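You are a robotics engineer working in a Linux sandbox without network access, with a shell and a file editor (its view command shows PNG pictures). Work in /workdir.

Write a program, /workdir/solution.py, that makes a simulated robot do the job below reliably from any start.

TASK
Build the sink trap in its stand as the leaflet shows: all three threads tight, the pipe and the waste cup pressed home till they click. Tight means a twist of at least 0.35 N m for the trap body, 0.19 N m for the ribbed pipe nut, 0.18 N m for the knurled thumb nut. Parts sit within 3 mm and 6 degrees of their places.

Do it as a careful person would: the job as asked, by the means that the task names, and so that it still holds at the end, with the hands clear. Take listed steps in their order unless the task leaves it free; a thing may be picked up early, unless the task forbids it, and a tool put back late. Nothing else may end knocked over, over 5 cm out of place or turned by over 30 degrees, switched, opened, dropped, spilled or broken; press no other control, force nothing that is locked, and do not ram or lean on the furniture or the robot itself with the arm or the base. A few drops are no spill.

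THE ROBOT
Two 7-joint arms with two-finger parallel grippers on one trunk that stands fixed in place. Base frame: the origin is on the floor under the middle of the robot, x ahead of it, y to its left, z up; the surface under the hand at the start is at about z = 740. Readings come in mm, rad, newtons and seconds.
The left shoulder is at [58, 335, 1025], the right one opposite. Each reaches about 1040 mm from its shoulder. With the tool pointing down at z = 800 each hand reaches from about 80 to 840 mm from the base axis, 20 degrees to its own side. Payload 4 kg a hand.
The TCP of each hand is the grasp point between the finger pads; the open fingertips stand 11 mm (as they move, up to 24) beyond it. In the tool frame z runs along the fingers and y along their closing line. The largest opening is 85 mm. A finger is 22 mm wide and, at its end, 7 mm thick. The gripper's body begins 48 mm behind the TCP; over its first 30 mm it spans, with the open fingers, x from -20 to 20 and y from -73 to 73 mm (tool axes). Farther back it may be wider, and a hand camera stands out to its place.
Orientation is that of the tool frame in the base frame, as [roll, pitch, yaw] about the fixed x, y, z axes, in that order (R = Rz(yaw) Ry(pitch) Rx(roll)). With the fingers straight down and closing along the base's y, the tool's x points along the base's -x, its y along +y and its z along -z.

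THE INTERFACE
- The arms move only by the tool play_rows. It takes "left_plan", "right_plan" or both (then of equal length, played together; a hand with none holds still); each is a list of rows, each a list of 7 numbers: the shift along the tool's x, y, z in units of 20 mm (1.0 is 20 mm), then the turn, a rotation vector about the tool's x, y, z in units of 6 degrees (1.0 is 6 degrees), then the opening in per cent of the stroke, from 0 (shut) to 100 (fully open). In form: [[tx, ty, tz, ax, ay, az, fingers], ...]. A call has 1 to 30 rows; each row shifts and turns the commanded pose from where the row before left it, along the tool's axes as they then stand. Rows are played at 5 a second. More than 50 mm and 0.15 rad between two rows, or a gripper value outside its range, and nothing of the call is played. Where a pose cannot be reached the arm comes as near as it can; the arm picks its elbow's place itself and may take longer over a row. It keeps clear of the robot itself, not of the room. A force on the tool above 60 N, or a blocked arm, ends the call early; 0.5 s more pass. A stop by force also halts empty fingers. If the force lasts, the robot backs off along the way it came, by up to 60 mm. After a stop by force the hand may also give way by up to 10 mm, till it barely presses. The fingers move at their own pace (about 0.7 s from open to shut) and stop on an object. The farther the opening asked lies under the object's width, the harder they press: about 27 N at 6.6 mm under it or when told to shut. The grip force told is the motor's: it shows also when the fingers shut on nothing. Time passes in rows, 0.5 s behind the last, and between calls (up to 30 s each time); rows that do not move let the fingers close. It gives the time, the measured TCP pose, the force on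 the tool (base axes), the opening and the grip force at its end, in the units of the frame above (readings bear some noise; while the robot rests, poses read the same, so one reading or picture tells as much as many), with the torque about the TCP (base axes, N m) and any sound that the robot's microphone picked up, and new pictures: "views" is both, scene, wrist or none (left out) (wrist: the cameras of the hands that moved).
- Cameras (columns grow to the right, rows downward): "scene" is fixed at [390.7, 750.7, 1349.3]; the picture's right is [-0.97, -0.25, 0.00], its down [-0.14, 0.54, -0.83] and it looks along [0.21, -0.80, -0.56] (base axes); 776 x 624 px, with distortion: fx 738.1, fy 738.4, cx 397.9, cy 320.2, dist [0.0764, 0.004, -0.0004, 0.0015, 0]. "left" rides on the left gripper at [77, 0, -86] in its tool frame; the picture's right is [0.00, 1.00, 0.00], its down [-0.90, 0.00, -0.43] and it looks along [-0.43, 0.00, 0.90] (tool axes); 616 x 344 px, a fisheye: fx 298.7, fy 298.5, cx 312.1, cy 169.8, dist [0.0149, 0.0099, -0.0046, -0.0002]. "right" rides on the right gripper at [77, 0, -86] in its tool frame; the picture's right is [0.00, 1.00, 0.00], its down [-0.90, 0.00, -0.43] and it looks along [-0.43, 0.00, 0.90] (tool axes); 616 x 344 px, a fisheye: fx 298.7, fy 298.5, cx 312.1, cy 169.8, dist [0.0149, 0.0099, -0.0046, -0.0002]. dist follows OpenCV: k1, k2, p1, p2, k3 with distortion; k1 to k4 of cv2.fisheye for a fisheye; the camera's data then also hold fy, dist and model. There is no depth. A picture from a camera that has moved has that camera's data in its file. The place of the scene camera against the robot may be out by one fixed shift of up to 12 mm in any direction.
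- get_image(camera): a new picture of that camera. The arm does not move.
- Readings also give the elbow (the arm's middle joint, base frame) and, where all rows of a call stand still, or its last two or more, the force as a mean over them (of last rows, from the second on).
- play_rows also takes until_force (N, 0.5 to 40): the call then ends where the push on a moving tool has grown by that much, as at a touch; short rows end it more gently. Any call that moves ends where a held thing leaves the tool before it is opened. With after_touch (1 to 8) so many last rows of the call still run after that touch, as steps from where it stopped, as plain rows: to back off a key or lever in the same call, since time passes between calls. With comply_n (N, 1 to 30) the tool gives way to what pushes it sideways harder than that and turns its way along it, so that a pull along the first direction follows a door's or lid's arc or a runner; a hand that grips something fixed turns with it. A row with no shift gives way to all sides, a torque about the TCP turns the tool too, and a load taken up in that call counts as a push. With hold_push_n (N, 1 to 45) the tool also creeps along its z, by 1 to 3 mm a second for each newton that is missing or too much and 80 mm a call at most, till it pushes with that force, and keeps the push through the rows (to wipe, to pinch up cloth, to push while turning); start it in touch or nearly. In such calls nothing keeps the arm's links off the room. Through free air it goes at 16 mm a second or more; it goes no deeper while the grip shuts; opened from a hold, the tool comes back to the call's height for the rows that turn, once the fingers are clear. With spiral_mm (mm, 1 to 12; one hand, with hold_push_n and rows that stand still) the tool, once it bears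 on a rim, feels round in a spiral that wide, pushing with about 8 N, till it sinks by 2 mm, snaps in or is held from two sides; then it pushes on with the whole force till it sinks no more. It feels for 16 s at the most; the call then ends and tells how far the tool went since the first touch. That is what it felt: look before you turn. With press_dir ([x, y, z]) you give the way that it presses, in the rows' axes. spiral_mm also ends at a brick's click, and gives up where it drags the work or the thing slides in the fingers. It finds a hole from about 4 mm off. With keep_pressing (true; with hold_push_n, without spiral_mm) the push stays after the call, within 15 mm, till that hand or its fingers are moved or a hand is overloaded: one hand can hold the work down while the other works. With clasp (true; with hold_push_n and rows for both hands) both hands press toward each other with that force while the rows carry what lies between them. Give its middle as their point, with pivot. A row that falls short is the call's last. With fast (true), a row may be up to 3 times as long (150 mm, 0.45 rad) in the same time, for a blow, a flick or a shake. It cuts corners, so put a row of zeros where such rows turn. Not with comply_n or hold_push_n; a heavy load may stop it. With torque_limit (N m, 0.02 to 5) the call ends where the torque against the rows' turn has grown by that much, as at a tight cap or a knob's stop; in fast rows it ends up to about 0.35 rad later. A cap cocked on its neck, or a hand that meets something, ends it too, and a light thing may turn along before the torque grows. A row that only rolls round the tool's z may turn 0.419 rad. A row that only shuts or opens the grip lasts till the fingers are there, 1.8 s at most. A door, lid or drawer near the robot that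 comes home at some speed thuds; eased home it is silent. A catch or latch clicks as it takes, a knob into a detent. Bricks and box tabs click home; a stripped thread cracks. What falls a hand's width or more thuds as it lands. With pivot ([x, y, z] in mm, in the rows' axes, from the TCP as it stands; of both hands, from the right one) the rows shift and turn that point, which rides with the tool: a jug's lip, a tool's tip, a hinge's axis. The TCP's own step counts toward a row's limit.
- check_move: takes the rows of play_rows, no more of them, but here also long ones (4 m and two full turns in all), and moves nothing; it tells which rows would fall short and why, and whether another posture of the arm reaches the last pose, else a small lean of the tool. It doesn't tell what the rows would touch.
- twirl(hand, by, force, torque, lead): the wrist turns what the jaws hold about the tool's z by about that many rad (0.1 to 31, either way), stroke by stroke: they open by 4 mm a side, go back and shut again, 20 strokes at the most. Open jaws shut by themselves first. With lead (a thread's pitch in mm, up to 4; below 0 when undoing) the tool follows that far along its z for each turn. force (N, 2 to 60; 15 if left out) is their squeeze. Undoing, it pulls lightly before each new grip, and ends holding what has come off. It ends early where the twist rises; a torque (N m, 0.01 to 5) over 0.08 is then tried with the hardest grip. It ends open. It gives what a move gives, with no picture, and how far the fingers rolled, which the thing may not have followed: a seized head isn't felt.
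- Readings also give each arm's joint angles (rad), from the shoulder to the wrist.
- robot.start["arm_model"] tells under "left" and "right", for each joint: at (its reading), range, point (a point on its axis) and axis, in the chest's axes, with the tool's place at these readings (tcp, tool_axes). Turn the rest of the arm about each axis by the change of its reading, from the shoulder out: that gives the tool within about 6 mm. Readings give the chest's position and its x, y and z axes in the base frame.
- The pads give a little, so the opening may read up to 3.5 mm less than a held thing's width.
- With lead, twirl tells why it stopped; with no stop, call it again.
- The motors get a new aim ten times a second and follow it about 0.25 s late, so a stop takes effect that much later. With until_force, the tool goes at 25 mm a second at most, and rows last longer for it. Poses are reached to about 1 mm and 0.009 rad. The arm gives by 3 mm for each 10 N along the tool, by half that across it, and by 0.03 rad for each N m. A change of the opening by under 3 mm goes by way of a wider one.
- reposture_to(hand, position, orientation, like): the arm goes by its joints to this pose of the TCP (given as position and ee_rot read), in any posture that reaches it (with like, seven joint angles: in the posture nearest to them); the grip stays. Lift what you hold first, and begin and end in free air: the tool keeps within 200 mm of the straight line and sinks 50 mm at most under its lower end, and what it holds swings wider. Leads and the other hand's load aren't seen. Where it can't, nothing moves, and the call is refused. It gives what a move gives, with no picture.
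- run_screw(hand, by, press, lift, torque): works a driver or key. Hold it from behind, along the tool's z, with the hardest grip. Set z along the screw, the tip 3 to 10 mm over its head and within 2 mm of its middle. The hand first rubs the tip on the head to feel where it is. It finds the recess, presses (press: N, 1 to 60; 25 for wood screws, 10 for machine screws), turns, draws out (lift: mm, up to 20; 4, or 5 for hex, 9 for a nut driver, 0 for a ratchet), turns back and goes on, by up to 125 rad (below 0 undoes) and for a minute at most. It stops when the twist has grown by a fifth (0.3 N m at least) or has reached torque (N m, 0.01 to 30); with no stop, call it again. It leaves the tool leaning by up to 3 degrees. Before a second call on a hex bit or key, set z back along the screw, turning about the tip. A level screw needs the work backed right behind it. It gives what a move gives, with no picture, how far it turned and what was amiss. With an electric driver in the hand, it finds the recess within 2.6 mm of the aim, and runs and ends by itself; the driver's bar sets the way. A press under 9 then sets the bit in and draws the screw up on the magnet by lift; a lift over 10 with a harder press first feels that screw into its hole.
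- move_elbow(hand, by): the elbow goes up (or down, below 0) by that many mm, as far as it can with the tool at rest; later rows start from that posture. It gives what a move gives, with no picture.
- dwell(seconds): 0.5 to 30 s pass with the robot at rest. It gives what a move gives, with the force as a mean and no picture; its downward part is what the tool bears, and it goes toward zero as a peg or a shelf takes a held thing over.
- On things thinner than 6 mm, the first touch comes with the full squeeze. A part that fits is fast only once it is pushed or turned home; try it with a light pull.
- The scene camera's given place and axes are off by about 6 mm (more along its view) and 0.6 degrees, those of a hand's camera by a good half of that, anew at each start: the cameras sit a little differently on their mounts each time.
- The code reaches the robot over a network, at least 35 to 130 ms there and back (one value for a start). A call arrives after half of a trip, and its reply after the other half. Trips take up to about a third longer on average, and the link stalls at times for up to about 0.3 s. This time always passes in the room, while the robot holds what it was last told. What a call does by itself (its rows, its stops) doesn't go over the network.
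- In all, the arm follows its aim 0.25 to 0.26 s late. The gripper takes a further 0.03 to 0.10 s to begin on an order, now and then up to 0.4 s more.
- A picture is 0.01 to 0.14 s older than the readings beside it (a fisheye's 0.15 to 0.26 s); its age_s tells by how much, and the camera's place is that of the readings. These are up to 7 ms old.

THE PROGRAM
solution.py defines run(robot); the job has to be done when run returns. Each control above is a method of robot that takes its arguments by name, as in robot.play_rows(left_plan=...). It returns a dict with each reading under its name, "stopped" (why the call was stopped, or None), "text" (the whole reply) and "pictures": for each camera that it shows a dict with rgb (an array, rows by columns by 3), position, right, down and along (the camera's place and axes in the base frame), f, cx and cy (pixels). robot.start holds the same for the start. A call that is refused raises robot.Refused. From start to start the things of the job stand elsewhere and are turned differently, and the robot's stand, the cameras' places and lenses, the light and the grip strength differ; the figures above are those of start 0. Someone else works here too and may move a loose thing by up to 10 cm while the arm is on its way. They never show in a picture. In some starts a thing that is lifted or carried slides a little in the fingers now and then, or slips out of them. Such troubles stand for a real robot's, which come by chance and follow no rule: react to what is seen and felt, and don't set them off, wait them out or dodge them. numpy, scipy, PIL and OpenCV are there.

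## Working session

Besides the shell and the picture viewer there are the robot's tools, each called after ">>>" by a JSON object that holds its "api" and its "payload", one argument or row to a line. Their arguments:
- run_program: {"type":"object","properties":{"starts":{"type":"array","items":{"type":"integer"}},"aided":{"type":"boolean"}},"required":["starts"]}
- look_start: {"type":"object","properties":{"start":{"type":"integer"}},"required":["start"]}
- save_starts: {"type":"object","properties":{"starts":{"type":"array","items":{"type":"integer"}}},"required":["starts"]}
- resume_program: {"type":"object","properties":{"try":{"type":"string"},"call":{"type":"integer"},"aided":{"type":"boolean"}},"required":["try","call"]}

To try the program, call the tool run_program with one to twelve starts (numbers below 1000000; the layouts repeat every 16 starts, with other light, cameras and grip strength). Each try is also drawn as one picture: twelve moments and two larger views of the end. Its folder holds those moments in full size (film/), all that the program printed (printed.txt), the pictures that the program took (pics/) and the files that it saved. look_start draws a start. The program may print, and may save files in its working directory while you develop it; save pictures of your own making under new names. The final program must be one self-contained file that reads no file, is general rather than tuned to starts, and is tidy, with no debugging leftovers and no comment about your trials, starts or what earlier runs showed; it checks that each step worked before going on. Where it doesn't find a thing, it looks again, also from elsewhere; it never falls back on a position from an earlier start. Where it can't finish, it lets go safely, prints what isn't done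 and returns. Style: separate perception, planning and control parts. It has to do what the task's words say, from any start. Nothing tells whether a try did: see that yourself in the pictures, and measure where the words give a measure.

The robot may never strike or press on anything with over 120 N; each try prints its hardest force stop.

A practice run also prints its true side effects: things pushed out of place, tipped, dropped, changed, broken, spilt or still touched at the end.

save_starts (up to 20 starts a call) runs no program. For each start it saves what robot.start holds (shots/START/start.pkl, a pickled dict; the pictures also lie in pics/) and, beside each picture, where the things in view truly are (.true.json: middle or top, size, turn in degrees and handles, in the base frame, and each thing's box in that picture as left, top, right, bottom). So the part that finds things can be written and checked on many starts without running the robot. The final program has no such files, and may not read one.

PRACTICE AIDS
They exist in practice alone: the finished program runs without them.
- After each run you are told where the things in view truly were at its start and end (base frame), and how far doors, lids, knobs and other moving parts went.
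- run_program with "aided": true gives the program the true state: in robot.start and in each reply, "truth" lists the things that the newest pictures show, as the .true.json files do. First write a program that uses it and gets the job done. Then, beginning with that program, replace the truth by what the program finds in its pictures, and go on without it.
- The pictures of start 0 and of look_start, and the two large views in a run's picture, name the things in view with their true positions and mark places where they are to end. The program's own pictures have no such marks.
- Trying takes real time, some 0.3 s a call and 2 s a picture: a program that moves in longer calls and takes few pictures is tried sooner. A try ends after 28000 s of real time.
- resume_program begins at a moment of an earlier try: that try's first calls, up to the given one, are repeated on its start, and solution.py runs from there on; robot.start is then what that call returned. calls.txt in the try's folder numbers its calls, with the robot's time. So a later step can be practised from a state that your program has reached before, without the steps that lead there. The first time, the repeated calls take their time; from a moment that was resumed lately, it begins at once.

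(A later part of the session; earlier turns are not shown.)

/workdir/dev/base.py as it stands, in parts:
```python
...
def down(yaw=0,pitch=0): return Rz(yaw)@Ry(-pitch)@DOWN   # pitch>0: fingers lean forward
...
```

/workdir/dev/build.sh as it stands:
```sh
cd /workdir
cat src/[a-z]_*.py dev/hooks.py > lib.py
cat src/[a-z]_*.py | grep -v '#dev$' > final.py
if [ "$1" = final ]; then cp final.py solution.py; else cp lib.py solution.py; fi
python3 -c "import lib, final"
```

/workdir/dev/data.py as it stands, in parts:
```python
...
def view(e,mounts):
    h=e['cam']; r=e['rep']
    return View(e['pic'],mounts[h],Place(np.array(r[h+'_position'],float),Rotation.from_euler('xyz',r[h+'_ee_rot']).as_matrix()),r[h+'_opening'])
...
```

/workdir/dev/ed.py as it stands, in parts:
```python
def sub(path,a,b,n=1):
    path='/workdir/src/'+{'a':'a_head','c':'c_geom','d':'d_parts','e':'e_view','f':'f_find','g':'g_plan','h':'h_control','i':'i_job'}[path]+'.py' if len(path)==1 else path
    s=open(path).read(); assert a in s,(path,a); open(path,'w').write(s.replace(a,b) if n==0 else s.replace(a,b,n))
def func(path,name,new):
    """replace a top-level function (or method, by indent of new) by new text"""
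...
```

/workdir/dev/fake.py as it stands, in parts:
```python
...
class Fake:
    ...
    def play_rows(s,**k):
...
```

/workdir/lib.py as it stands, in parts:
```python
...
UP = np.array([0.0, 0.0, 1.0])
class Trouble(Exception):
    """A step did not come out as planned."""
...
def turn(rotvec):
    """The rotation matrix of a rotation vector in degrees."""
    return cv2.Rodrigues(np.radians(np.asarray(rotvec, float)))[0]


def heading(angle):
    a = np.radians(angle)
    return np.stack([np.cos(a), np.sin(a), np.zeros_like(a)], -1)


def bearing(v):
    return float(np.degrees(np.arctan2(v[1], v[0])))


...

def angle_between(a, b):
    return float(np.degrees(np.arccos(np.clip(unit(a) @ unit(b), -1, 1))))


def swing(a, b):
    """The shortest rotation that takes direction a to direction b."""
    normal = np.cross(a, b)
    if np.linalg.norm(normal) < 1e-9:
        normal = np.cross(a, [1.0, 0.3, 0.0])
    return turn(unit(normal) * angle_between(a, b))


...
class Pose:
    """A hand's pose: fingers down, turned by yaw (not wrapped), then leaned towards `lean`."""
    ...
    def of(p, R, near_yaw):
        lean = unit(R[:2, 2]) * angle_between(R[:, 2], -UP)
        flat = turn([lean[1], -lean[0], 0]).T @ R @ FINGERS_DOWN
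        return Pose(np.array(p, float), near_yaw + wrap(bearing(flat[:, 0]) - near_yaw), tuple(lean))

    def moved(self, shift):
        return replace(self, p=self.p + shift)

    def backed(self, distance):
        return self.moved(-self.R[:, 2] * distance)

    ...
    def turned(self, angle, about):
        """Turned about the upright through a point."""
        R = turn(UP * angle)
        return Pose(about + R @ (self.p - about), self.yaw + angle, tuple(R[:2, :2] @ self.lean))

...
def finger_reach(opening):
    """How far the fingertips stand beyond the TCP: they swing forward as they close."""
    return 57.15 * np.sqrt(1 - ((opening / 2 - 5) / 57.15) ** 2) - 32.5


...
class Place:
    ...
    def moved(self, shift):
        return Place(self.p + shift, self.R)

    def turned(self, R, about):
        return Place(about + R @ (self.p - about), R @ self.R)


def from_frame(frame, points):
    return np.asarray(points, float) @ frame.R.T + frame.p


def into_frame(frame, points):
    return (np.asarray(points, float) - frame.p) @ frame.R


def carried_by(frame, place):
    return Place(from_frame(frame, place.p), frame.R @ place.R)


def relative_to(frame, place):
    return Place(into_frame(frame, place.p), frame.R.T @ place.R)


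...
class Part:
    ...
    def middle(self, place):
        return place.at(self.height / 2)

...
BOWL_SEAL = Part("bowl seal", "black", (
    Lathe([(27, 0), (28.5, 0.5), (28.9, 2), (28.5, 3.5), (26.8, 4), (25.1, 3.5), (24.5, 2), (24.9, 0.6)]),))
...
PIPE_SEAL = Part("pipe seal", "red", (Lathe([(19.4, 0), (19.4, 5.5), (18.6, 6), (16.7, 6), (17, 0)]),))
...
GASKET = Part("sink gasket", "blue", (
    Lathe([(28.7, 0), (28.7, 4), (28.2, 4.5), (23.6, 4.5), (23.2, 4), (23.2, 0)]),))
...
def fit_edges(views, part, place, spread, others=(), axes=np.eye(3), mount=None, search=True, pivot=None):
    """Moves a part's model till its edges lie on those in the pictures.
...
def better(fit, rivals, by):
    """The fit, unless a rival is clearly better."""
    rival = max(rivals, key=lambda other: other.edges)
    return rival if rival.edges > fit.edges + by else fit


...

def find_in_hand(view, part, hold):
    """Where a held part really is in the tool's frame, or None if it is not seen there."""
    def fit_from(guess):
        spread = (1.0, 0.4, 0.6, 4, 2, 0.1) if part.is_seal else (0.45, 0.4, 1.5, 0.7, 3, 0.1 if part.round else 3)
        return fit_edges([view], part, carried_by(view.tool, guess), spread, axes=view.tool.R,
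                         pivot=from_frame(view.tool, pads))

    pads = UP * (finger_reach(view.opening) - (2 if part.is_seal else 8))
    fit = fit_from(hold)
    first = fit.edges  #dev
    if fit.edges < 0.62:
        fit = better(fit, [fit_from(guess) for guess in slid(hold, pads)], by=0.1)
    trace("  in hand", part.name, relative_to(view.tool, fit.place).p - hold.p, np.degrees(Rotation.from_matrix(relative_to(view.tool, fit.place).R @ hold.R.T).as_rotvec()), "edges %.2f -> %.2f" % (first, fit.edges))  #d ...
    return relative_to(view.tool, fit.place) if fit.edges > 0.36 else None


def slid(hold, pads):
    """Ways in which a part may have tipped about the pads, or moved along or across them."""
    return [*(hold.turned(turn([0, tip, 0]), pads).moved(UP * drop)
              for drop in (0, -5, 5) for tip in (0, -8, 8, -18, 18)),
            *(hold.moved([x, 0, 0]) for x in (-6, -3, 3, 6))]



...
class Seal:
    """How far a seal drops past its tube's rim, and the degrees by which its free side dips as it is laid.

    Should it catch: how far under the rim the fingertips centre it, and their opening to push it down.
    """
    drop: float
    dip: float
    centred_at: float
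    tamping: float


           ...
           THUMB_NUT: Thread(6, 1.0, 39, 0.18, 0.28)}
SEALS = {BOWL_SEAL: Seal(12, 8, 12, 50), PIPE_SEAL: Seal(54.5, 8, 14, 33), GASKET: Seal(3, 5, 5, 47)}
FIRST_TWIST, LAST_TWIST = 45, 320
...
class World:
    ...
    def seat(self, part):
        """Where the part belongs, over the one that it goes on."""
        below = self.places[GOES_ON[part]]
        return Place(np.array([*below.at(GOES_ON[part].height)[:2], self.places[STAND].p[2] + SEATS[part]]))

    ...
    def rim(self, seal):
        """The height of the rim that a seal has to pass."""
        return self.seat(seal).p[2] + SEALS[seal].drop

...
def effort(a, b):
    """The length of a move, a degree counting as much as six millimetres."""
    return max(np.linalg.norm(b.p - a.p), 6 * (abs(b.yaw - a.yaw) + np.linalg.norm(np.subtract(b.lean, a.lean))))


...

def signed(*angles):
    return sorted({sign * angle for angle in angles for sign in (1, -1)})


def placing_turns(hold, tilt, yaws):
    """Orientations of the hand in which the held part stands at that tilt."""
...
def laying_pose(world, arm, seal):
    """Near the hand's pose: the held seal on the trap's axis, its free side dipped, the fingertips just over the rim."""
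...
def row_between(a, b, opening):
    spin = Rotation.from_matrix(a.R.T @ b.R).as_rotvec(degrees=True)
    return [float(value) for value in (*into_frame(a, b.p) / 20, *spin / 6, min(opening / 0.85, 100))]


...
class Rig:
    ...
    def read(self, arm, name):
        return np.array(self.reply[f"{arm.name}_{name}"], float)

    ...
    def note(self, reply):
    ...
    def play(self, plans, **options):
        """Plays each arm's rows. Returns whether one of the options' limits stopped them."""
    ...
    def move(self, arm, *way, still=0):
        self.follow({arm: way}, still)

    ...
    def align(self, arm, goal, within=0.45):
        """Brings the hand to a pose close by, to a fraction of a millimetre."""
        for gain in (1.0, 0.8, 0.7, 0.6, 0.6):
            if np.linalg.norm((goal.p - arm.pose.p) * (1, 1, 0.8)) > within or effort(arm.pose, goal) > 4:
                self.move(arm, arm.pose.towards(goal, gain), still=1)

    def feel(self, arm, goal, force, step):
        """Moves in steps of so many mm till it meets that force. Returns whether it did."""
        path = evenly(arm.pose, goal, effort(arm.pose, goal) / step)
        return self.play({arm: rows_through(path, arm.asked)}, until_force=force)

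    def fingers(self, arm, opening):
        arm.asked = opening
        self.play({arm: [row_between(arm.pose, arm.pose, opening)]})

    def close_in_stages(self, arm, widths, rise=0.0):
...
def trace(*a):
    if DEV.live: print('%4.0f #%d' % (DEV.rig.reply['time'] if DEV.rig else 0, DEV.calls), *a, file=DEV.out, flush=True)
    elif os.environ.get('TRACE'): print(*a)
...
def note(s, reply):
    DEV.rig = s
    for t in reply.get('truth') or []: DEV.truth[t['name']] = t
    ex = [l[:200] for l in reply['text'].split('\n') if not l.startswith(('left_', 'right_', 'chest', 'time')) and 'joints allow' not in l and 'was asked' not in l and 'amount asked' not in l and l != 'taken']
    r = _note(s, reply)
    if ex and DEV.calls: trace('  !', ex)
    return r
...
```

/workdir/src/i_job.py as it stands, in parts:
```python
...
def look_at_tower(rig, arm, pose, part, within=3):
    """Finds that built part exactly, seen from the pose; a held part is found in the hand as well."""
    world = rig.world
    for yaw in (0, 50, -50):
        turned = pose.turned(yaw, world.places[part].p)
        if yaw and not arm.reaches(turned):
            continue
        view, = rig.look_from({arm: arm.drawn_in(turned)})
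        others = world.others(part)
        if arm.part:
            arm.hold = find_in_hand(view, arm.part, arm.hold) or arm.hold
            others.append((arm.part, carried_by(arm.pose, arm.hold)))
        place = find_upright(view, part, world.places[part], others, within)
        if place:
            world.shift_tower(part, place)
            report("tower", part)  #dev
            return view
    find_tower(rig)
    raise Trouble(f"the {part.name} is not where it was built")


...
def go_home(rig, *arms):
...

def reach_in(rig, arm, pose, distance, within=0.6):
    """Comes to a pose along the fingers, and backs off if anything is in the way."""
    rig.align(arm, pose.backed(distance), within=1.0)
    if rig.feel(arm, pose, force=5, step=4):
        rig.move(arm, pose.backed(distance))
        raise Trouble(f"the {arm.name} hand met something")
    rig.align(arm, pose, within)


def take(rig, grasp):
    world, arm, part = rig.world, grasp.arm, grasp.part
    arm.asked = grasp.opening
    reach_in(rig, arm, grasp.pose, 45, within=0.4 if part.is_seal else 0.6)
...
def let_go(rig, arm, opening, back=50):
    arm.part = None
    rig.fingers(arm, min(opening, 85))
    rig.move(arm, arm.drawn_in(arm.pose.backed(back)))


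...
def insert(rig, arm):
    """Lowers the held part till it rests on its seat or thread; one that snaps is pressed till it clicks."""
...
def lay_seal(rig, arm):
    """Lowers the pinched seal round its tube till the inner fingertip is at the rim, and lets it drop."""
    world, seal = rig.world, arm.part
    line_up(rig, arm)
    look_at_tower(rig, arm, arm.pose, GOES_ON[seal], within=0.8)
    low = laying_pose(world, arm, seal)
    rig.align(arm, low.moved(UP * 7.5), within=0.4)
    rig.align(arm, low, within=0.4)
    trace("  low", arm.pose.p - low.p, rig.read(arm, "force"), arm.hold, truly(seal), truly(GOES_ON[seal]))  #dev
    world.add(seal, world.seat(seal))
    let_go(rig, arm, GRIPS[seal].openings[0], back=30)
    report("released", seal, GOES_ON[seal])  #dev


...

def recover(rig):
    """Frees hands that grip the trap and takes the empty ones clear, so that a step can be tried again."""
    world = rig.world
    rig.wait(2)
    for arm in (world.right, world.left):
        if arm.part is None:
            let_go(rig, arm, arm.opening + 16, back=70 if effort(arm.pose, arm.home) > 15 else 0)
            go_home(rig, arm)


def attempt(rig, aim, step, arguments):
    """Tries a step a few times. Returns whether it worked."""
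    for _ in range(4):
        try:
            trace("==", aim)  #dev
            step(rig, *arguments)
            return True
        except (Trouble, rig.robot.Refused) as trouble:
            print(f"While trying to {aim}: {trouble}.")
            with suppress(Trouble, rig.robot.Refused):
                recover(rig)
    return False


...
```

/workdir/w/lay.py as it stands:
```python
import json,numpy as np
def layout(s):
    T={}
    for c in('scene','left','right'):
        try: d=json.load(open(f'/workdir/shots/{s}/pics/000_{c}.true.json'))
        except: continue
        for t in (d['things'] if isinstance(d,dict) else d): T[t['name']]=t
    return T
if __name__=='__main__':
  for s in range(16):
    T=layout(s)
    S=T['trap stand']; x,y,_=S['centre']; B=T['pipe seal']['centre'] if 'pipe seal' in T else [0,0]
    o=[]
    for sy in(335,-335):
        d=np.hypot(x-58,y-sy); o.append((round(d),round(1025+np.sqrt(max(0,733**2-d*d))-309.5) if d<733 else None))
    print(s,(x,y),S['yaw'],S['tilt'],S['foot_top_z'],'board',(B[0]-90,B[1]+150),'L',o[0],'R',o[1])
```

```bash
cd /workdir && cat dev/ed.py && cat > w/p1.py <<'E'
import sys; sys.path.insert(0,'dev')
from ed import *
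func('f','find_in_hand','''def find_in_hand(view, part, hold):
    """Where a held part really is in the tool's frame, or None if it is not seen there."""
    def fit_from(guess):
        spread = (1.0, 0.8, 1.0, 3, 3, 0.1) if part.is_seal else (0.45, 0.4, 1.5, 0.7, 3, 0.1 if part.round else 3)
        return fit_edges([view], part, carried_by(view.tool, guess), spread, axes=view.tool.R,
                         pivot=from_frame(view.tool, pads))

    pads = UP * (finger_reach(view.opening) - (2 if part.is_seal else 8))
    fit = fit_from(hold)
    first = fit.edges  #dev
    if part.is_seal:
        fit = better(fit, [fit_from(hold.turned(turn([sag, tip, 0]), pads))
                           for sag in signed(0, 5) for tip in signed(0, 6)], by=0)
    if fit.edges < 0.62:
        fit = better(fit, [fit_from(guess) for guess in slid(hold, pads)], by=0.1)
    trace("  in hand", part.name, relative_to(view.tool, fit.place).p - hold.p, np.degrees(Rotation.from_matrix(relative_to(view.tool, fit.place).R @ hold.R.T).as_rotvec()), "edges %.2f -> %.2f" % (first, fit.edges))  #dev
    return relative_to(view.tool, fit.place) if fit.edges > 0.36 else None
''')
sub('g','''def signed(*angles):
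    return sorted({sign * angle for angle in angles for sign in (1, -1)})


''','')
sub('c','''def angle_between(a, b):''','''def signed(*values):
    return sorted({sign * value for value in values for sign in (1, -1)})


def angle_between(a, b):''')
sub('g','''    """How far a seal drops past its tube's rim, and the degrees by which its free side dips as it is laid.

    Should it catch: how far under the rim the fingertips centre it, and their opening to push it down.
    """
    drop: float
    dip: float
''','''    """How far a seal drops past its tube's rim, and how it is hooked over that: pairs of dip and slack.

    Should it catch: how far under the rim the fingertips centre it, and their opening to push it down.
    """
    drop: float
    hooking: tuple
''')
sub('g','''SEALS = {BOWL_SEAL: Seal(12, 8, 12, 50), PIPE_SEAL: Seal(54.5, 8, 14, 33), GASKET: Seal(3, 5, 5, 47)}''',
'''SEALS = {BOWL_SEAL: Seal(12, ((8, 0),), 12, 50), PIPE_SEAL: Seal(54.5, ((16, 3), (9, -0.8)), 14, 33),
         GASKET: Seal(3, ((5, 0),), 5, 47)}''')
func('g','laying_pose','''def laying_pose(world, arm, seal, dip, slack):
    """Near the hand's pose: the held seal round its tube, and the fingertips just over the rim.

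    The seal's free side dips by so many degrees, and it is off the trap's axis to that side by the slack.
    """
    now = carried_by(arm.pose, arm.hold)
    inner_tip = np.array([(x, 8.5 * np.sign(arm.hold.p[1]), finger_reach(arm.opening)) for x in (-9, 9)])
    free_side = heading(bearing(seal.middle(now) - from_frame(arm.pose, inner_tip.mean(0))))
    R = swing(now.axis, UP + free_side * np.tan(np.radians(dip))) @ arm.pose.R
    pose = Pose.of(world.seat(seal).p + free_side * slack - R @ seal.middle(arm.hold), R, arm.pose.yaw)
    return pose.moved(UP * (world.rim(seal) + 0.3 - from_frame(pose, inner_tip)[:, 2].min()))
''')
sub('i','''    low = laying_pose(world, arm, seal)
    rig.align(arm, low.moved(UP * 7.5), within=0.4)
    rig.align(arm, low, within=0.4)
    trace("  low", arm.pose.p - low.p,''','''    way = [laying_pose(world, arm, seal, dip, slack) for dip, slack in SEALS[seal].hooking]
    for pose in [way[0].moved(UP * 8), *way]:
        rig.align(arm, pose, within=0.4)
        trace("  low", arm.pose.p - pose.p,''')
sub('i','''"""Lowers the pinched seal round its tube till the inner fingertip is at the rim, and lets it drop."""''','''"""Hooks the pinched seal over its tube, with the inner fingertip at the rim, and lets it drop."""''')
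func('i','reach_in','''def reach_in(rig, arm, pose, distance, within=0.6):
    """Comes to a pose along the fingers, or to a touch just short of it. Backs off if anything is in the way."""
    rig.align(arm, pose.backed(distance), within=1.0)
    if rig.feel(arm, pose, force=5, step=4):
        short = into_frame(arm.pose, pose.p)[2]
        trace("  touch, short by %.1f" % short, rig.read(arm, "force"))  #dev
        if short > 2:
            rig.move(arm, pose.backed(distance))
            raise Trouble(f"the {arm.name} hand met something")
        pose = pose.backed(max(short, 0) + 0.3)
    rig.align(arm, pose, within)
''')
sub('h','''        arm.asked = opening
        self.play({arm: [row_between(arm.pose, arm.pose, opening)]})
''','''        """Opens or shuts the fingers; how far they came tells whether they hold anything."""
        arm.asked = opening
        self.note(self.robot.play_rows(**{f"{arm.name}_plan": [row_between(arm.pose, arm.pose, opening)]}))
''')
sub('i','''        if arm.part is None:
            let_go(rig, arm, arm.opening + 16, back=70 if effort(arm.pose, arm.home) > 15 else 0)
            go_home(rig, arm)
''','''        if arm.part is None:
            with suppress(Trouble, rig.robot.Refused):
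                let_go(rig, arm, arm.opening + 16, back=70 if effort(arm.pose, arm.home) > 15 else 0)
                go_home(rig, arm)
''')
sub('i','''            with suppress(Trouble, rig.robot.Refused):
                recover(rig)
''','''            recover(rig)
''')
E
python3 w/p1.py && sh dev/build.sh && grep -n "low" src/i_job.py | head; cat dev/fake.py | head -30
```

```text
def sub(path,a,b,n=1):
    path='/workdir/src/'+{'a':'a_head','c':'c_geom','d':'d_parts','e':'e_view','f':'f_find','g':'g_plan','h':'h_control','i':'i_job'}[path]+'.py' if len(path)==1 else path
    s=open(path).read(); assert a in s,(path,a); open(path,'w').write(s.replace(a,b) if n==0 else s.replace(a,b,n))
def func(path,name,new):
    """replace a top-level function (or method, by indent of new) by new text"""
    import re
    path='/workdir/src/'+{'a':'a_head','c':'c_geom','d':'d_parts','e':'e_view','f':'f_find','g':'g_plan','h':'h_control','i':'i_job'}[path]+'.py'
    L=open(path).read().split('\n'); ks=[k for k,l in enumerate(L) if re.match(r'\s*(def|class) %s[(:]'%name,l)]; assert len(ks)==1,(name,ks)
    k=ks[0]; ind=len(L[k])-len(L[k].lstrip()); j=k+1
    while j<len(L) and (not L[j].strip() or len(L[j])-len(L[j].lstrip())>ind): j+=1
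    while not L[j-1].strip(): j-=1
    if not new:
        while j<len(L) and not L[j].strip(): j+=1
    L[k:j]=new.strip('\n').split('\n') if new else []
    open(path,'w').write('\n'.join(L))
294:        trace("  low", arm.pose.p - pose.p, rig.read(arm, "force"), arm.hold, truly(seal), truly(GOES_ON[seal]))  #dev
317:    low = closing_along(arm, [*world.places[seal].p[:2], tips + finger_reach(widths[0])], line)
319:    rig.travel({arm: low.backed(rise + 15)})
320:    reach_in(rig, arm, low, rise)
458:    """Turns the part slowly, each time with a fresh grip, till the twist reaches its limit. Returns whether it did."""
"""kinematic dry run: planner + job logic with true places"""
import sys,time,pickle,glob,json; sys.path[:0]=['/workdir','/workdir/dev','/workdir/w']
import lib; from lib import *
from lay import layout
def true_places(s):
    T=layout(s); B=np.array(T['pipe seal']['centre'][:2])-[90,-150]
    if 'green drying board' in T: B=np.array(T['green drying board']['centre'][:2])
    room=Room(B,Place(np.array([B[0]+185,B[1],740.]),turn([0,-60,0]))); P={}
    for part,n in TRUE_NAMES.items():
        if n not in T: print('not in truth',n); t=dict(centre=[500,-450,760],yaw=0,tilt=0)
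        else: t=T[n]
        c=np.array(t['centre'],float)
        if part is BODY: c=c-heading(t['yaw'])*10.5
        R=turn(UP*t['yaw'])@turn([0,t['tilt'],0])
        if 2<t['tilt']<30: R=turn([0,-t['tilt'],0])@turn(UP*t['yaw'])
        P[part]=room.rest(part,R,c)
    return room,P
class Fake:
    class Refused(Exception): pass
    def __init__(s,n):
        s.t=0; s.pose={a.name:a.home for a in World().arms}; s.op={'left':85,'right':85}; s.start=s.reply(); s.turned={}
    def reply(s,stopped=None,text=''):
        r=dict(time=s.t,stopped=stopped,text=text)
        for a in World().arms if not hasattr(s,'arms') else s.arms:
            P=s.pose[a.name]; h=a.name
            r.update({h+'_position':P.p,h+'_ee_rot':Rotation.from_matrix(P.R).as_euler('xyz'),h+'_opening':s.op[h],h+'_joint angles':[0]*6+[np.radians(180-a.twist(P))],h+'_elbow':a.shoulder+UP*420,h+'_force':[0,0,0],h+'_moment':[0,0,0],h+'_finger_force':0})
        return r
    def play_rows(s,**k):
        w=DEV.rig.world; s.arms=w.arms; text=''; stopped=None
        for a in w.arms:
```

```bash
cd /workdir && (OMP_NUM_THREADS=1 timeout 500 python3 dev/fake.py 3 2>&1 | tail -5) & (cd /workdir; OMP_NUM_THREADS=1 timeout 500 python3 dev/fake.py 13 2>&1 | tail -5); wait
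```

```text
The trap is built.
== layout 13 sim 796 cpu 26 site L([527.  66. 747.] t0.0 y105) ['thumb nut', 'thumb nut']
The trap is built.
== layout 3 sim 799 cpu 35 site L([395.   0. 740.] t0.0 y95) ['stand']
```

>>> {"api": "run_program", "payload": {
  "starts": [64,66,67,70,71,72,73,74,76,77,78,79],
  "aided": true
}}

```text
start 64: the program ran to its end; ended at 1228 s after 657 calls; force stops 0; side effects: none; picture: runs/037_start64/film.png
truly, at the start (base frame, mm): trap stand middle [565.0, -65.0, 769.0], turned -33.0 degrees; trap bowl middle [773.0, 216.0, 778.0], turned 50.0 degrees; bowl seal middle [705.0, 120.0, 756.0], turned -90.0 degrees; pipe seal middle [745.0, -190.0, 757.0], turned -90.0 degrees; sink gasket middle [650.0, -310.0, 756.0], turned -90.0 degrees; steel waste flange middle [450.0, -363.0, 748.0], turned 76.0 degrees; trap body middle [698.0, 350.0, 781.0], turned -34.0 degrees; inlet pipe middle [439.0, 100.0, 755.0], turned -89.0 degrees; ribbed pipe nut middle [734.0, -337.0, 756.0], turned -82.0 degrees; waste cup middle [822.0, -306.0, 768.0], turned 94.0 degrees; knurled thumb nut middle [783.0, 1.0, 762.0], turned 110.0 degrees; green drying board middle [655.0, -40.0, 747.0], turned -90.0 degrees
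truly, at the end (base frame, mm): trap stand middle [559.0, -2.0, 769.0], turned -88.0 degrees; trap bowl middle [558.0, -2.0, 798.0], turned 17.0 degrees; bowl seal middle [558.0, -2.0, 819.0], turned -121.0 degrees; pipe seal middle [558.0, -2.0, 892.0], turned -88.0 degrees; sink gasket middle [558.0, -3.0, 970.0], turned -56.0 degrees; steel waste flange middle [559.0, -3.0, 967.0], turned 107.0 degrees; trap body middle [559.0, -12.0, 855.0], turned -88.0 degrees; inlet pipe middle [558.0, -2.0, 904.0], turned -83.0 degrees; ribbed pipe nut middle [558.0, -2.0, 890.0], turned -101.0 degrees; waste cup middle [558.0, -2.0, 951.0], turned 125.0 degrees; knurled thumb nut middle [558.0, -2.0, 978.0], turned 96.0 degrees
While trying to put on the pipe seal: the pipe seal left the fingers.
The trap is built.
time 1227.7 cpu 140 calls 657 pics 85 MB 197

start 66: the program ran to its end; ended at 1075 s after 567 calls; force stops 0; side effects: none; picture: runs/037_start66/film.png
truly, at the start (base frame, mm): trap stand middle [459.0, -188.0, 766.0], turned 70.0 degrees; trap bowl middle [484.0, 186.0, 775.0], turned 117.0 degrees; bowl seal middle [705.0, 170.0, 756.0], turned -90.0 degrees; pipe seal middle [745.0, -140.0, 757.0], turned -90.0 degrees; sink gasket middle [650.0, -260.0, 756.0], turned -90.0 degrees; steel waste flange middle [792.0, -329.0, 754.0], turned 7.0 degrees; trap body middle [693.0, 287.0, 781.0], turned 179.0 degrees; inlet pipe middle [771.0, 134.0, 786.0], turned 50.0 degrees; ribbed pipe nut middle [669.0, -160.0, 756.0], turned 93.0 degrees; waste cup middle [693.0, -358.0, 771.0], turned -171.0 degrees; knurled thumb nut middle [778.0, -201.0, 762.0], turned 53.0 degrees; green drying board middle [655.0, 10.0, 747.0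], turned -90.0 degrees
truly, at the end (base frame, mm): trap stand middle [562.0, -1.0, 769.0], turned 88.0 degrees; trap bowl middle [562.0, 0.0, 798.0], turned 45.0 degrees; bowl seal middle [562.0, 0.0, 819.0], turned -165.0 degrees; pipe seal middle [562.0, 0.0, 892.0], turned -57.0 degrees; sink gasket middle [562.0, 0.0, 970.0], turned -60.0 degrees; steel waste flange middle [562.0, 0.0, 967.0], turned 37.0 degrees; trap body middle [563.0, 10.0, 855.0], turned 86.0 degrees; inlet pipe middle [562.0, 0.0, 904.0], turned 34.0 degrees; ribbed pipe nut middle [562.0, 0.0, 890.0], turned 96.0 degrees; waste cup middle [562.0, 0.0, 951.0], turned -172.0 degrees; knurled thumb nut middle [562.0, 0.0, 978.0], turned 53.0 degrees
The trap is built.
time 1075.0 cpu 117 calls 567 pics 68 MB 195

start 67: the program ran to its end; ended at 1132 s after 581 calls; force stops 0; side effects: none; picture: runs/037_start67/film.png
truly, at the start (base frame, mm): trap stand middle [729.0, -98.0, 769.0], turned 64.0 degrees; trap bowl middle [512.0, 8.0, 778.0], turned -11.0 degrees; bowl seal middle [705.0, 70.0, 756.0], turned -90.0 degrees; pipe seal middle [745.0, -240.0, 757.0], turned -90.0 degrees; sink gasket middle [650.0, -360.0, 756.0], turned -90.0 degrees; steel waste flange middle [522.0, -88.0, 754.0], turned 153.0 degrees; trap body middle [531.0, 230.0, 781.0], turned -29.0 degrees; inlet pipe middle [624.0, 151.0, 786.0], turned -46.0 degrees; ribbed pipe nut middle [618.0, 75.0, 756.0], turned 80.0 degrees; waste cup middle [792.0, -435.0, 771.0], turned -132.0 degrees; knurled thumb nut middle [708.0, -429.0, 762.0], turned 36.0 degrees; green drying board middle [655.0, -90.0, 747.0], turned -90.0 degrees
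truly, at the end (base frame, mm): trap stand middle [394.0, -1.0, 762.0], turned 90.0 degrees; trap bowl middle [394.0, 0.0, 791.0], turned -21.0 degrees; bowl seal middle [394.0, -1.0, 812.0], turned -149.0 degrees; pipe seal middle [394.0, 0.0, 885.0], turned -45.0 degrees; steel waste flange middle [395.0, -1.0, 960.0], turned 174.0 degrees; trap body middle [394.0, -11.0, 848.0], turned -90.0 degrees; inlet pipe middle [394.0, 0.0, 897.0], turned -77.0 degrees; ribbed pipe nut middle [394.0, 0.0, 883.0], turned 26.0 degrees; waste cup middle [394.0, 0.0, 944.0], turned -82.0 degrees; knurled thumb nut middle [394.0, 0.0, 971.0], turned 86.0 degrees; linen tray middle [620.0, 640.0, 754.0], turned -90.0 degrees
While trying to put on the pipe seal: a move was stopped: stopped in row 1 (right hand): the held thing left the tool; the commanded pose is now the measured one.
The trap is built.
time 1131.7 cpu 122 calls 581 pics 81 MB 201

start 70: the program ran to its end; ended at 1084 s after 566 calls; force stops 0; side effects: none; picture: runs/037_start70/film.png
truly, at the start (base frame, mm): trap stand middle [742.0, 282.0, 769.0], turned -49.0 degrees; trap bowl middle [527.0, 98.0, 778.0], turned -43.0 degrees; bowl seal middle [705.0, 120.0, 756.0], turned -90.0 degrees; pipe seal middle [745.0, -190.0, 757.0], turned -90.0 degrees; sink gasket middle [650.0, -310.0, 756.0], turned -90.0 degrees; steel waste flange middle [414.0, -157.0, 748.0], turned -102.0 degrees; trap body middle [578.0, 319.0, 781.0], turned -141.0 degrees; inlet pipe middle [773.0, -74.0, 786.0], turned 17.0 degrees; ribbed pipe nut middle [791.0, 79.0, 756.0], turned 134.0 degrees; waste cup middle [563.0, -129.0, 771.0], turned 76.0 degrees; knurled thumb nut middle [644.0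, 7.0, 762.0], turned -114.0 degrees; green drying board middle [655.0, -40.0, 747.0], turned -90.0 degrees
truly, at the end (base frame, mm): trap stand middle [423.0, -13.0, 762.0], turned -91.0 degrees; trap bowl middle [424.0, -12.0, 791.0], turned -111.0 degrees; bowl seal middle [424.0, -12.0, 812.0], turned 159.0 degrees; pipe seal middle [424.0, -12.0, 885.0], turned -37.0 degrees; sink gasket middle [423.0, -12.0, 963.0], turned -41.0 degrees; steel waste flange middle [423.0, -12.0, 960.0], turned -83.0 degrees; trap body middle [424.0, -2.0, 848.0], turned 87.0 degrees; inlet pipe middle [424.0, -12.0, 897.0], turned 30.0 degrees; ribbed pipe nut middle [424.0, -12.0, 883.0], turned 103.0 degrees; waste cup middle [424.0, -12.0, 944.0], turned 46.0 degrees; knurled thumb nut middle [424.0, -12.0, 971.0], turned -109.0 degrees
The trap is built.
time 1083.8 cpu 112 calls 566 pics 70 MB 197

start 71: the program ran to its end; ended at 504 s after 257 calls; force stops 0; side effects: none; picture: runs/037_start71/film.png
truly, at the start (base frame, mm): trap stand middle [640.0, -32.0, 769.0], turned 178.0 degrees; trap bowl middle [771.0, 318.0, 778.0], turned 145.0 degrees; bowl seal middle [705.0, 120.0, 756.0], turned -90.0 degrees; pipe seal middle [745.0, -190.0, 757.0], turned -90.0 degrees; sink gasket middle [650.0, -310.0, 756.0], turned -90.0 degrees; steel waste flange middle [766.0, -369.0, 754.0], turned 118.0 degrees; trap body middle [478.0, 16.0, 778.0], turned -88.0 degrees; inlet pipe middle [505.0, 259.0, 786.0], turned -21.0 degrees; ribbed pipe nut middle [576.0, -178.0, 756.0], turned -101.0 degrees; waste cup middle [786.0, -81.0, 771.0], turned -24.0 degrees; knurled thumb nut middle [832.0, -283.0, 753.0], turned 83.0 degrees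; green drying board middle [655.0, -40.0, 747.0], turned -90.0 degrees
truly, at the end (base frame, mm): trap stand middle [426.0, -119.0, 762.0], turned -91.0 degrees; trap bowl middle [426.0, -119.0, 791.0], turned 103.0 degrees; bowl seal middle [426.0, -119.0, 812.0], turned -132.0 degrees; pipe seal middle [745.0, -190.0, 757.0], turned -90.0 degrees; sink gasket middle [650.0, -310.0, 756.0], turned -90.0 degrees; steel waste flange middle [766.0, -369.0, 754.0], turned 118.0 degrees; trap body middle [426.0, -130.0, 848.0], turned -90.0 degrees; inlet pipe middle [426.0, -119.0, 897.0], turned -51.0 degrees; ribbed pipe nut middle [576.0, -178.0, 756.0], turned -101.0 degrees; waste cup middle [786.0, -81.0, 771.0], turned -24.0 degrees; knurled thumb nut middle [832.0, -283.0, 753.0], turned 83.0 degrees
While trying to put on the pipe seal: the pipe seal cannot be gripped where it lies.
While trying to put on the pipe seal: the pipe seal cannot be gripped where it lies.
While trying to put on the pipe seal: the pipe seal cannot be gripped where it lies.
While trying to put on the pipe seal: the pipe seal cannot be gripped where it lies.
Not done: put on the pipe seal; put on the pipe nut; tighten the pipe nut; put on the waste cup; put on the sink gasket; put on the waste flange; put on the thumb nut; tighten the thumb nut; turn the outlet along the stand; press the snaps home
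time 504.2 cpu 115 calls 257 pics 43 MB 196

start 72: the program ran to its end; ended at 1087 s after 576 calls; force stops 0; side effects: none; picture: runs/037_start72/film.png
truly, at the start (base frame, mm): trap stand middle [608.0, 34.0, 769.0], turned -95.0 degrees; trap bowl middle [768.0, -50.0, 778.0], turned -131.0 degrees; bowl seal middle [705.0, 170.0, 756.0], turned -90.0 degrees; pipe seal middle [745.0, -140.0, 757.0], turned -90.0 degrees; sink gasket middle [650.0, -260.0, 756.0], turned -90.0 degrees; steel waste flange middle [566.0, -354.0, 754.0], turned -167.0 degrees; trap body middle [466.0, 109.0, 776.0], turned 172.0 degrees; inlet pipe middle [447.0, 249.0, 755.0], turned 88.0 degrees; ribbed pipe nut middle [374.0, -43.0, 749.0], turned -57.0 degrees; waste cup middle [786.0, -338.0, 771.0], turned 90.0 degrees; knurled thumb nut middle [796.0, -126.0, 762.0], turned 13.0 degrees; green drying board middle [655.0, 10.0, 747.0], turned -90.0 degrees
truly, at the end (base frame, mm): trap stand middle [591.0, -1.0, 769.0], turned -90.0 degrees; trap bowl middle [591.0, -1.0, 798.0], turned 162.0 degrees; bowl seal middle [591.0, -1.0, 819.0], turned 178.0 degrees; pipe seal middle [591.0, -1.0, 892.0], turned -45.0 degrees; sink gasket middle [591.0, -2.0, 970.0], turned -58.0 degrees; steel waste flange middle [590.0, -2.0, 967.0], turned -138.0 degrees; trap body middle [591.0, 9.0, 855.0], turned 87.0 degrees; inlet pipe middle [591.0, -1.0, 904.0], turned 154.0 degrees; ribbed pipe nut middle [591.0, -1.0, 890.0], turned -77.0 degrees; waste cup middle [591.0, -1.0, 951.0], turned 120.0 degrees; knurled thumb nut middle [591.0, -1.0, 978.0], turned 17.0 degrees
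The trap is built.
time 1087.2 cpu 114 calls 576 pics 76 MB 196

start 73: the program ran to its end; ended at 1128 s after 590 calls; force stops 0; side effects: none; picture: runs/037_start73/film.png
truly, at the start (base frame, mm): trap stand middle [451.0, -63.0, 766.0], turned 178.0 degrees; trap bowl middle [766.0, 333.0, 778.0], turned -170.0 degrees; bowl seal middle [705.0, 120.0, 756.0], turned -90.0 degrees; pipe seal middle [745.0, -190.0, 757.0], turned -90.0 degrees; sink gasket middle [650.0, -310.0, 756.0], turned -90.0 degrees; steel waste flange middle [613.0, -179.0, 754.0], turned -116.0 degrees; trap body middle [569.0, 299.0, 781.0], turned -170.0 degrees; inlet pipe middle [807.0, 23.0, 786.0], turned 100.0 degrees; ribbed pipe nut middle [628.0, 88.0, 756.0], turned 64.0 degrees; waste cup middle [696.0, -398.0, 771.0], turned -16.0 degrees; knurled thumb nut middle [781.0, -243.0, 762.0], turned -25.0 degrees; green drying board middle [655.0, -40.0, 747.0], turned -90.0 degrees
truly, at the end (base frame, mm): trap stand middle [562.0, -27.0, 769.0], turned -92.0 degrees; trap bowl middle [563.0, -27.0, 798.0], turned 95.0 degrees; bowl seal middle [563.0, -27.0, 819.0], turned 170.0 degrees; pipe seal middle [563.0, -26.0, 892.0], turned -59.0 degrees; sink gasket middle [563.0, -27.0, 970.0], turned -61.0 degrees; steel waste flange middle [563.0, -27.0, 967.0], turned -100.0 degrees; trap body middle [563.0, -16.0, 855.0], turned 88.0 degrees; inlet pipe middle [563.0, -27.0, 904.0], turned 102.0 degrees; ribbed pipe nut middle [563.0, -27.0, 890.0], turned 19.0 degrees; waste cup middle [563.0, -27.0, 951.0], turned -46.0 degrees; knurled thumb nut middle [563.0, -27.0, 978.0], turned -7.0 degrees
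The trap is built.
time 1127.9 cpu 115 calls 590 pics 69 MB 196

start 74: the program ran to its end; ended at 830 s after 475 calls; force stops 0; side effects: none; picture: runs/037_start74/film.png
truly, at the start (base frame, mm): trap stand middle [653.0, 26.0, 769.0], turned 91.0 degrees; trap bowl middle [546.0, 242.0, 778.0], turned -179.0 degrees; bowl seal middle [705.0, 220.0, 756.0], turned -90.0 degrees; pipe seal middle [745.0, -90.0, 757.0], turned -90.0 degrees; sink gasket middle [650.0, -210.0, 756.0], turned -90.0 degrees; steel waste flange middle [737.0, -251.0, 754.0], turned -72.0 degrees; trap body middle [495.0, 123.0, 781.0], turned -176.0 degrees; inlet pipe middle [390.0, 202.0, 779.0], turned 89.0 degrees; ribbed pipe nut middle [496.0, -176.0, 756.0], turned -69.0 degrees; waste cup middle [778.0, 40.0, 771.0], turned -128.0 degrees; knurled thumb nut middle [445.0, -3.0, 756.0], turned 139.0 degrees; green drying board middle [655.0, 60.0, 747.0], turned -90.0 degrees
truly, at the end (base frame, mm): trap stand middle [574.0, 1.0, 769.0], turned 90.0 degrees; trap bowl middle [574.0, 1.0, 798.0], turned -90.0 degrees; bowl seal middle [574.0, 1.0, 819.0], turned -14.0 degrees; sink gasket middle [574.0, 1.0, 970.0], turned -51.0 degrees; steel waste flange middle [726.0, -84.0, 759.0], turned 40.0 degrees; trap body middle [574.0, -9.0, 855.0], turned -91.0 degrees; ribbed pipe nut middle [574.0, 1.0, 890.0], turned -133.0 degrees; waste cup middle [574.0, 1.0, 951.0], turned -129.0 degrees; knurled thumb nut middle [445.0, -3.0, 756.0], turned 139.0 degrees
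While trying to put on the waste flange: the waste flange left the fingers.
While trying to put on the waste flange: the waste flange cannot be gripped where it lies.
While trying to put on the waste flange: the waste flange cannot be gripped where it lies.
While trying to put on the waste flange: the waste flange cannot be gripped where it lies.
Not done: put on the waste flange; put on the thumb nut; tighten the thumb nut; turn the outlet along the stand; press the snaps home
time 829.6 cpu 109 calls 475 pics 70 MB 196

start 76: the program ran to its end; ended at 1125 s after 599 calls; force stops 0; side effects: none; picture: runs/037_start76/film.png
truly, at the start (base frame, mm): trap stand middle [623.0, -88.0, 769.0], turned 171.0 degrees; trap bowl middle [410.0, 17.0, 771.0], turned -147.0 degrees; bowl seal middle [705.0, 120.0, 756.0], turned -90.0 degrees; pipe seal middle [745.0, -190.0, 757.0], turned -90.0 degrees; sink gasket middle [650.0, -310.0, 756.0], turned -90.0 degrees; steel waste flange middle [434.0, -109.0, 748.0], turned 103.0 degrees; trap body middle [780.0, 294.0, 781.0], turned -174.0 degrees; inlet pipe middle [632.0, 117.0, 786.0], turned 137.0 degrees; ribbed pipe nut middle [444.0, -255.0, 749.0], turned 131.0 degrees; waste cup middle [777.0, -52.0, 771.0], turned 40.0 degrees; knurled thumb nut middle [512.0, -213.0, 762.0], turned 175.0 degrees; linen tray middle [620.0, 690.0, 754.0], turned -90.0 degrees
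truly, at the end (base frame, mm): trap stand middle [545.0, 0.0, 769.0], turned -90.0 degrees; trap bowl middle [545.0, 0.0, 798.0], turned 108.0 degrees; bowl seal middle [545.0, 0.0, 819.0], turned -162.0 degrees; pipe seal middle [545.0, 0.0, 892.0], turned -55.0 degrees; sink gasket middle [545.0, 1.0, 970.0], turned -50.0 degrees; steel waste flange middle [545.0, 0.0, 967.0], turned 110.0 degrees; trap body middle [545.0, 11.0, 855.0], turned 90.0 degrees; inlet pipe middle [545.0, 0.0, 904.0], turned 121.0 degrees; ribbed pipe nut middle [545.0, 0.0, 890.0], turned -109.0 degrees; waste cup middle [545.0, 0.0, 951.0], turned 46.0 degrees; knurled thumb nut middle [545.0, 0.0, 978.0], turned -177.0 degrees
While trying to put on the pipe nut: the pipe nut left the fingers.
The trap is built.
time 1124.5 cpu 109 calls 599 pics 80 MB 196

start 77: the program ran to its end; ended at 756 s after 422 calls; force stops 0; side effects: none; picture: runs/037_start77/film.png
truly, at the start (base frame, mm): trap stand middle [527.0, 66.0, 769.0], turned 1.0 degrees; trap bowl middle [355.0, 122.0, 771.0], turned 161.0 degrees; bowl seal middle [655.0, 170.0, 756.0], turned -90.0 degrees; pipe seal middle [695.0, -140.0, 757.0], turned -90.0 degrees; sink gasket middle [600.0, -260.0, 756.0], turned -90.0 degrees; steel waste flange middle [701.0, -261.0, 754.0], turned -85.0 degrees; trap body middle [544.0, 224.0, 781.0], turned 86.0 degrees; inlet pipe middle [614.0, 351.0, 786.0], turned -24.0 degrees; ribbed pipe nut middle [605.0, -111.0, 756.0], turned 156.0 degrees; waste cup middle [424.0, -75.0, 764.0], turned 34.0 degrees; knurled thumb nut middle [392.0, -197.0, 755.0], turned -59.0 degrees; green drying board middle [605.0, 10.0, 747.0], turned -90.0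 degrees
truly, at the end (base frame, mm): trap stand middle [544.0, 14.0, 769.0], turned -90.0 degrees; trap bowl middle [544.0, 14.0, 798.0], turned 154.0 degrees; bowl seal middle [544.0, 14.0, 819.0], turned -84.0 degrees; pipe seal middle [541.0, 16.0, 940.0], turned -83.0 degrees; sink gasket middle [600.0, -260.0, 756.0], turned -90.0 degrees; steel waste flange middle [701.0, -261.0, 754.0], turned -85.0 degrees; trap body middle [544.0, 24.0, 855.0], turned 90.0 degrees; inlet pipe middle [544.0, 14.0, 904.0], turned -54.0 degrees; ribbed pipe nut middle [605.0, -111.0, 756.0], turned 156.0 degrees; waste cup middle [424.0, -75.0, 764.0], turned 34.0 degrees; knurled thumb nut middle [392.0, -197.0, 755.0], turned -59.0 degrees
While trying to put on the bowl: the stand is not where it was built.
While trying to put on the pipe seal: the pipe seal is not on the trap.
While trying to put on the pipe seal: the pipe seal is nowhere to be seen.
While trying to put on the pipe seal: the pipe seal is nowhere to be seen.
While trying to put on the pipe seal: the pipe seal is nowhere to be seen.
Not done: put on the pipe seal; put on the pipe nut; tighten the pipe nut; put on the waste cup; put on the sink gasket; put on the waste flange; put on the thumb nut; tighten the thumb nut; turn the outlet along the stand; press the snaps home
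time 755.7 cpu 92 calls 422 pics 118 MB 216

start 78: the program ran to its end; ended at 1101 s after 569 calls; force stops 0; side effects: none; picture: runs/037_start78/film.png
truly, at the start (base frame, mm): trap stand middle [637.0, -10.0, 769.0], turned -70.0 degrees; trap bowl middle [492.0, 228.0, 778.0], turned -117.0 degrees; bowl seal middle [655.0, 170.0, 756.0], turned -90.0 degrees; pipe seal middle [695.0, -140.0, 757.0], turned -90.0 degrees; sink gasket middle [600.0, -260.0, 756.0], turned -90.0 degrees; steel waste flange middle [756.0, -259.0, 754.0], turned -99.0 degrees; trap body middle [667.0, 331.0, 781.0], turned -108.0 degrees; inlet pipe middle [742.0, 167.0, 786.0], turned -89.0 degrees; ribbed pipe nut middle [384.0, 13.0, 749.0], turned 30.0 degrees; waste cup middle [622.0, -347.0, 771.0], turned -46.0 degrees; knurled thumb nut middle [394.0, 96.0, 755.0], turned -122.0 degrees; green drying board middle [605.0, 10.0, 747.0], turned -90.0 degrees
truly, at the end (base frame, mm): trap stand middle [530.0, 0.0, 769.0], turned -90.0 degrees; trap bowl middle [529.0, 0.0, 798.0], turned -83.0 degrees; bowl seal middle [529.0, 0.0, 819.0], turned -72.0 degrees; sink gasket middle [529.0, 0.0, 970.0], turned -58.0 degrees; steel waste flange middle [529.0, 0.0, 967.0], turned -70.0 degrees; trap body middle [529.0, -10.0, 855.0], turned -92.0 degrees; inlet pipe middle [529.0, 0.0, 904.0], turned -106.0 degrees; ribbed pipe nut middle [529.0, 0.0, 890.0], turned -62.0 degrees; waste cup middle [529.0, 0.0, 951.0], turned -76.0 degrees; knurled thumb nut middle [529.0, 0.0, 978.0], turned 129.0 degrees
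The trap is built.
time 1100.7 cpu 106 calls 569 pics 74 MB 195

start 79: the program ran to its end; ended at 1159 s after 643 calls; force stops 0; side effects: none; picture: runs/037_start79/film.png
truly, at the start (base frame, mm): trap stand middle [605.0, -40.0, 769.0], turned -90.0 degrees; trap bowl middle [436.0, -116.0, 776.0], turned -113.0 degrees; bowl seal middle [655.0, 120.0, 756.0], turned -90.0 degrees; pipe seal middle [695.0, -190.0, 757.0], turned -90.0 degrees; sink gasket middle [600.0, -310.0, 756.0], turned -90.0 degrees; steel waste flange middle [487.0, -233.0, 754.0], turned 119.0 degrees; trap body middle [692.0, 322.0, 781.0], turned -4.0 degrees; inlet pipe middle [500.0, 192.0, 786.0], turned -94.0 degrees; ribbed pipe nut middle [597.0, -158.0, 756.0], turned -84.0 degrees; waste cup middle [729.0, -281.0, 771.0], turned 146.0 degrees; knurled thumb nut middle [391.0, 124.0, 756.0], turned -60.0 degrees; green drying board middle [605.0, -40.0, 747.0], turned -90.0 degrees
truly, at the end (base frame, mm): trap stand middle [530.0, 0.0, 769.0], turned -90.0 degrees; trap bowl middle [531.0, 0.0, 798.0], turned -158.0 degrees; bowl seal middle [531.0, 0.0, 819.0], turned -162.0 degrees; sink gasket middle [531.0, 0.0, 970.0], turned -61.0 degrees; steel waste flange middle [531.0, 0.0, 967.0], turned 126.0 degrees; trap body middle [531.0, -10.0, 855.0], turned -89.0 degrees; inlet pipe middle [531.0, 0.0, 904.0], turned -136.0 degrees; ribbed pipe nut middle [531.0, 0.0, 890.0], turned -86.0 degrees; waste cup middle [531.0, 0.0, 951.0], turned 143.0 degrees; knurled thumb nut middle [531.0, 0.0, 978.0], turned -104.0 degrees; linen tray middle [570.0, 690.0, 754.0], turned -90.0 degrees
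While trying to put on the waste flange: the waste flange left the fingers.
While trying to put on the waste flange: the waste flange left the fingers.
The trap is built.
time 1158.5 cpu 110 calls 643 pics 92 MB 195
```

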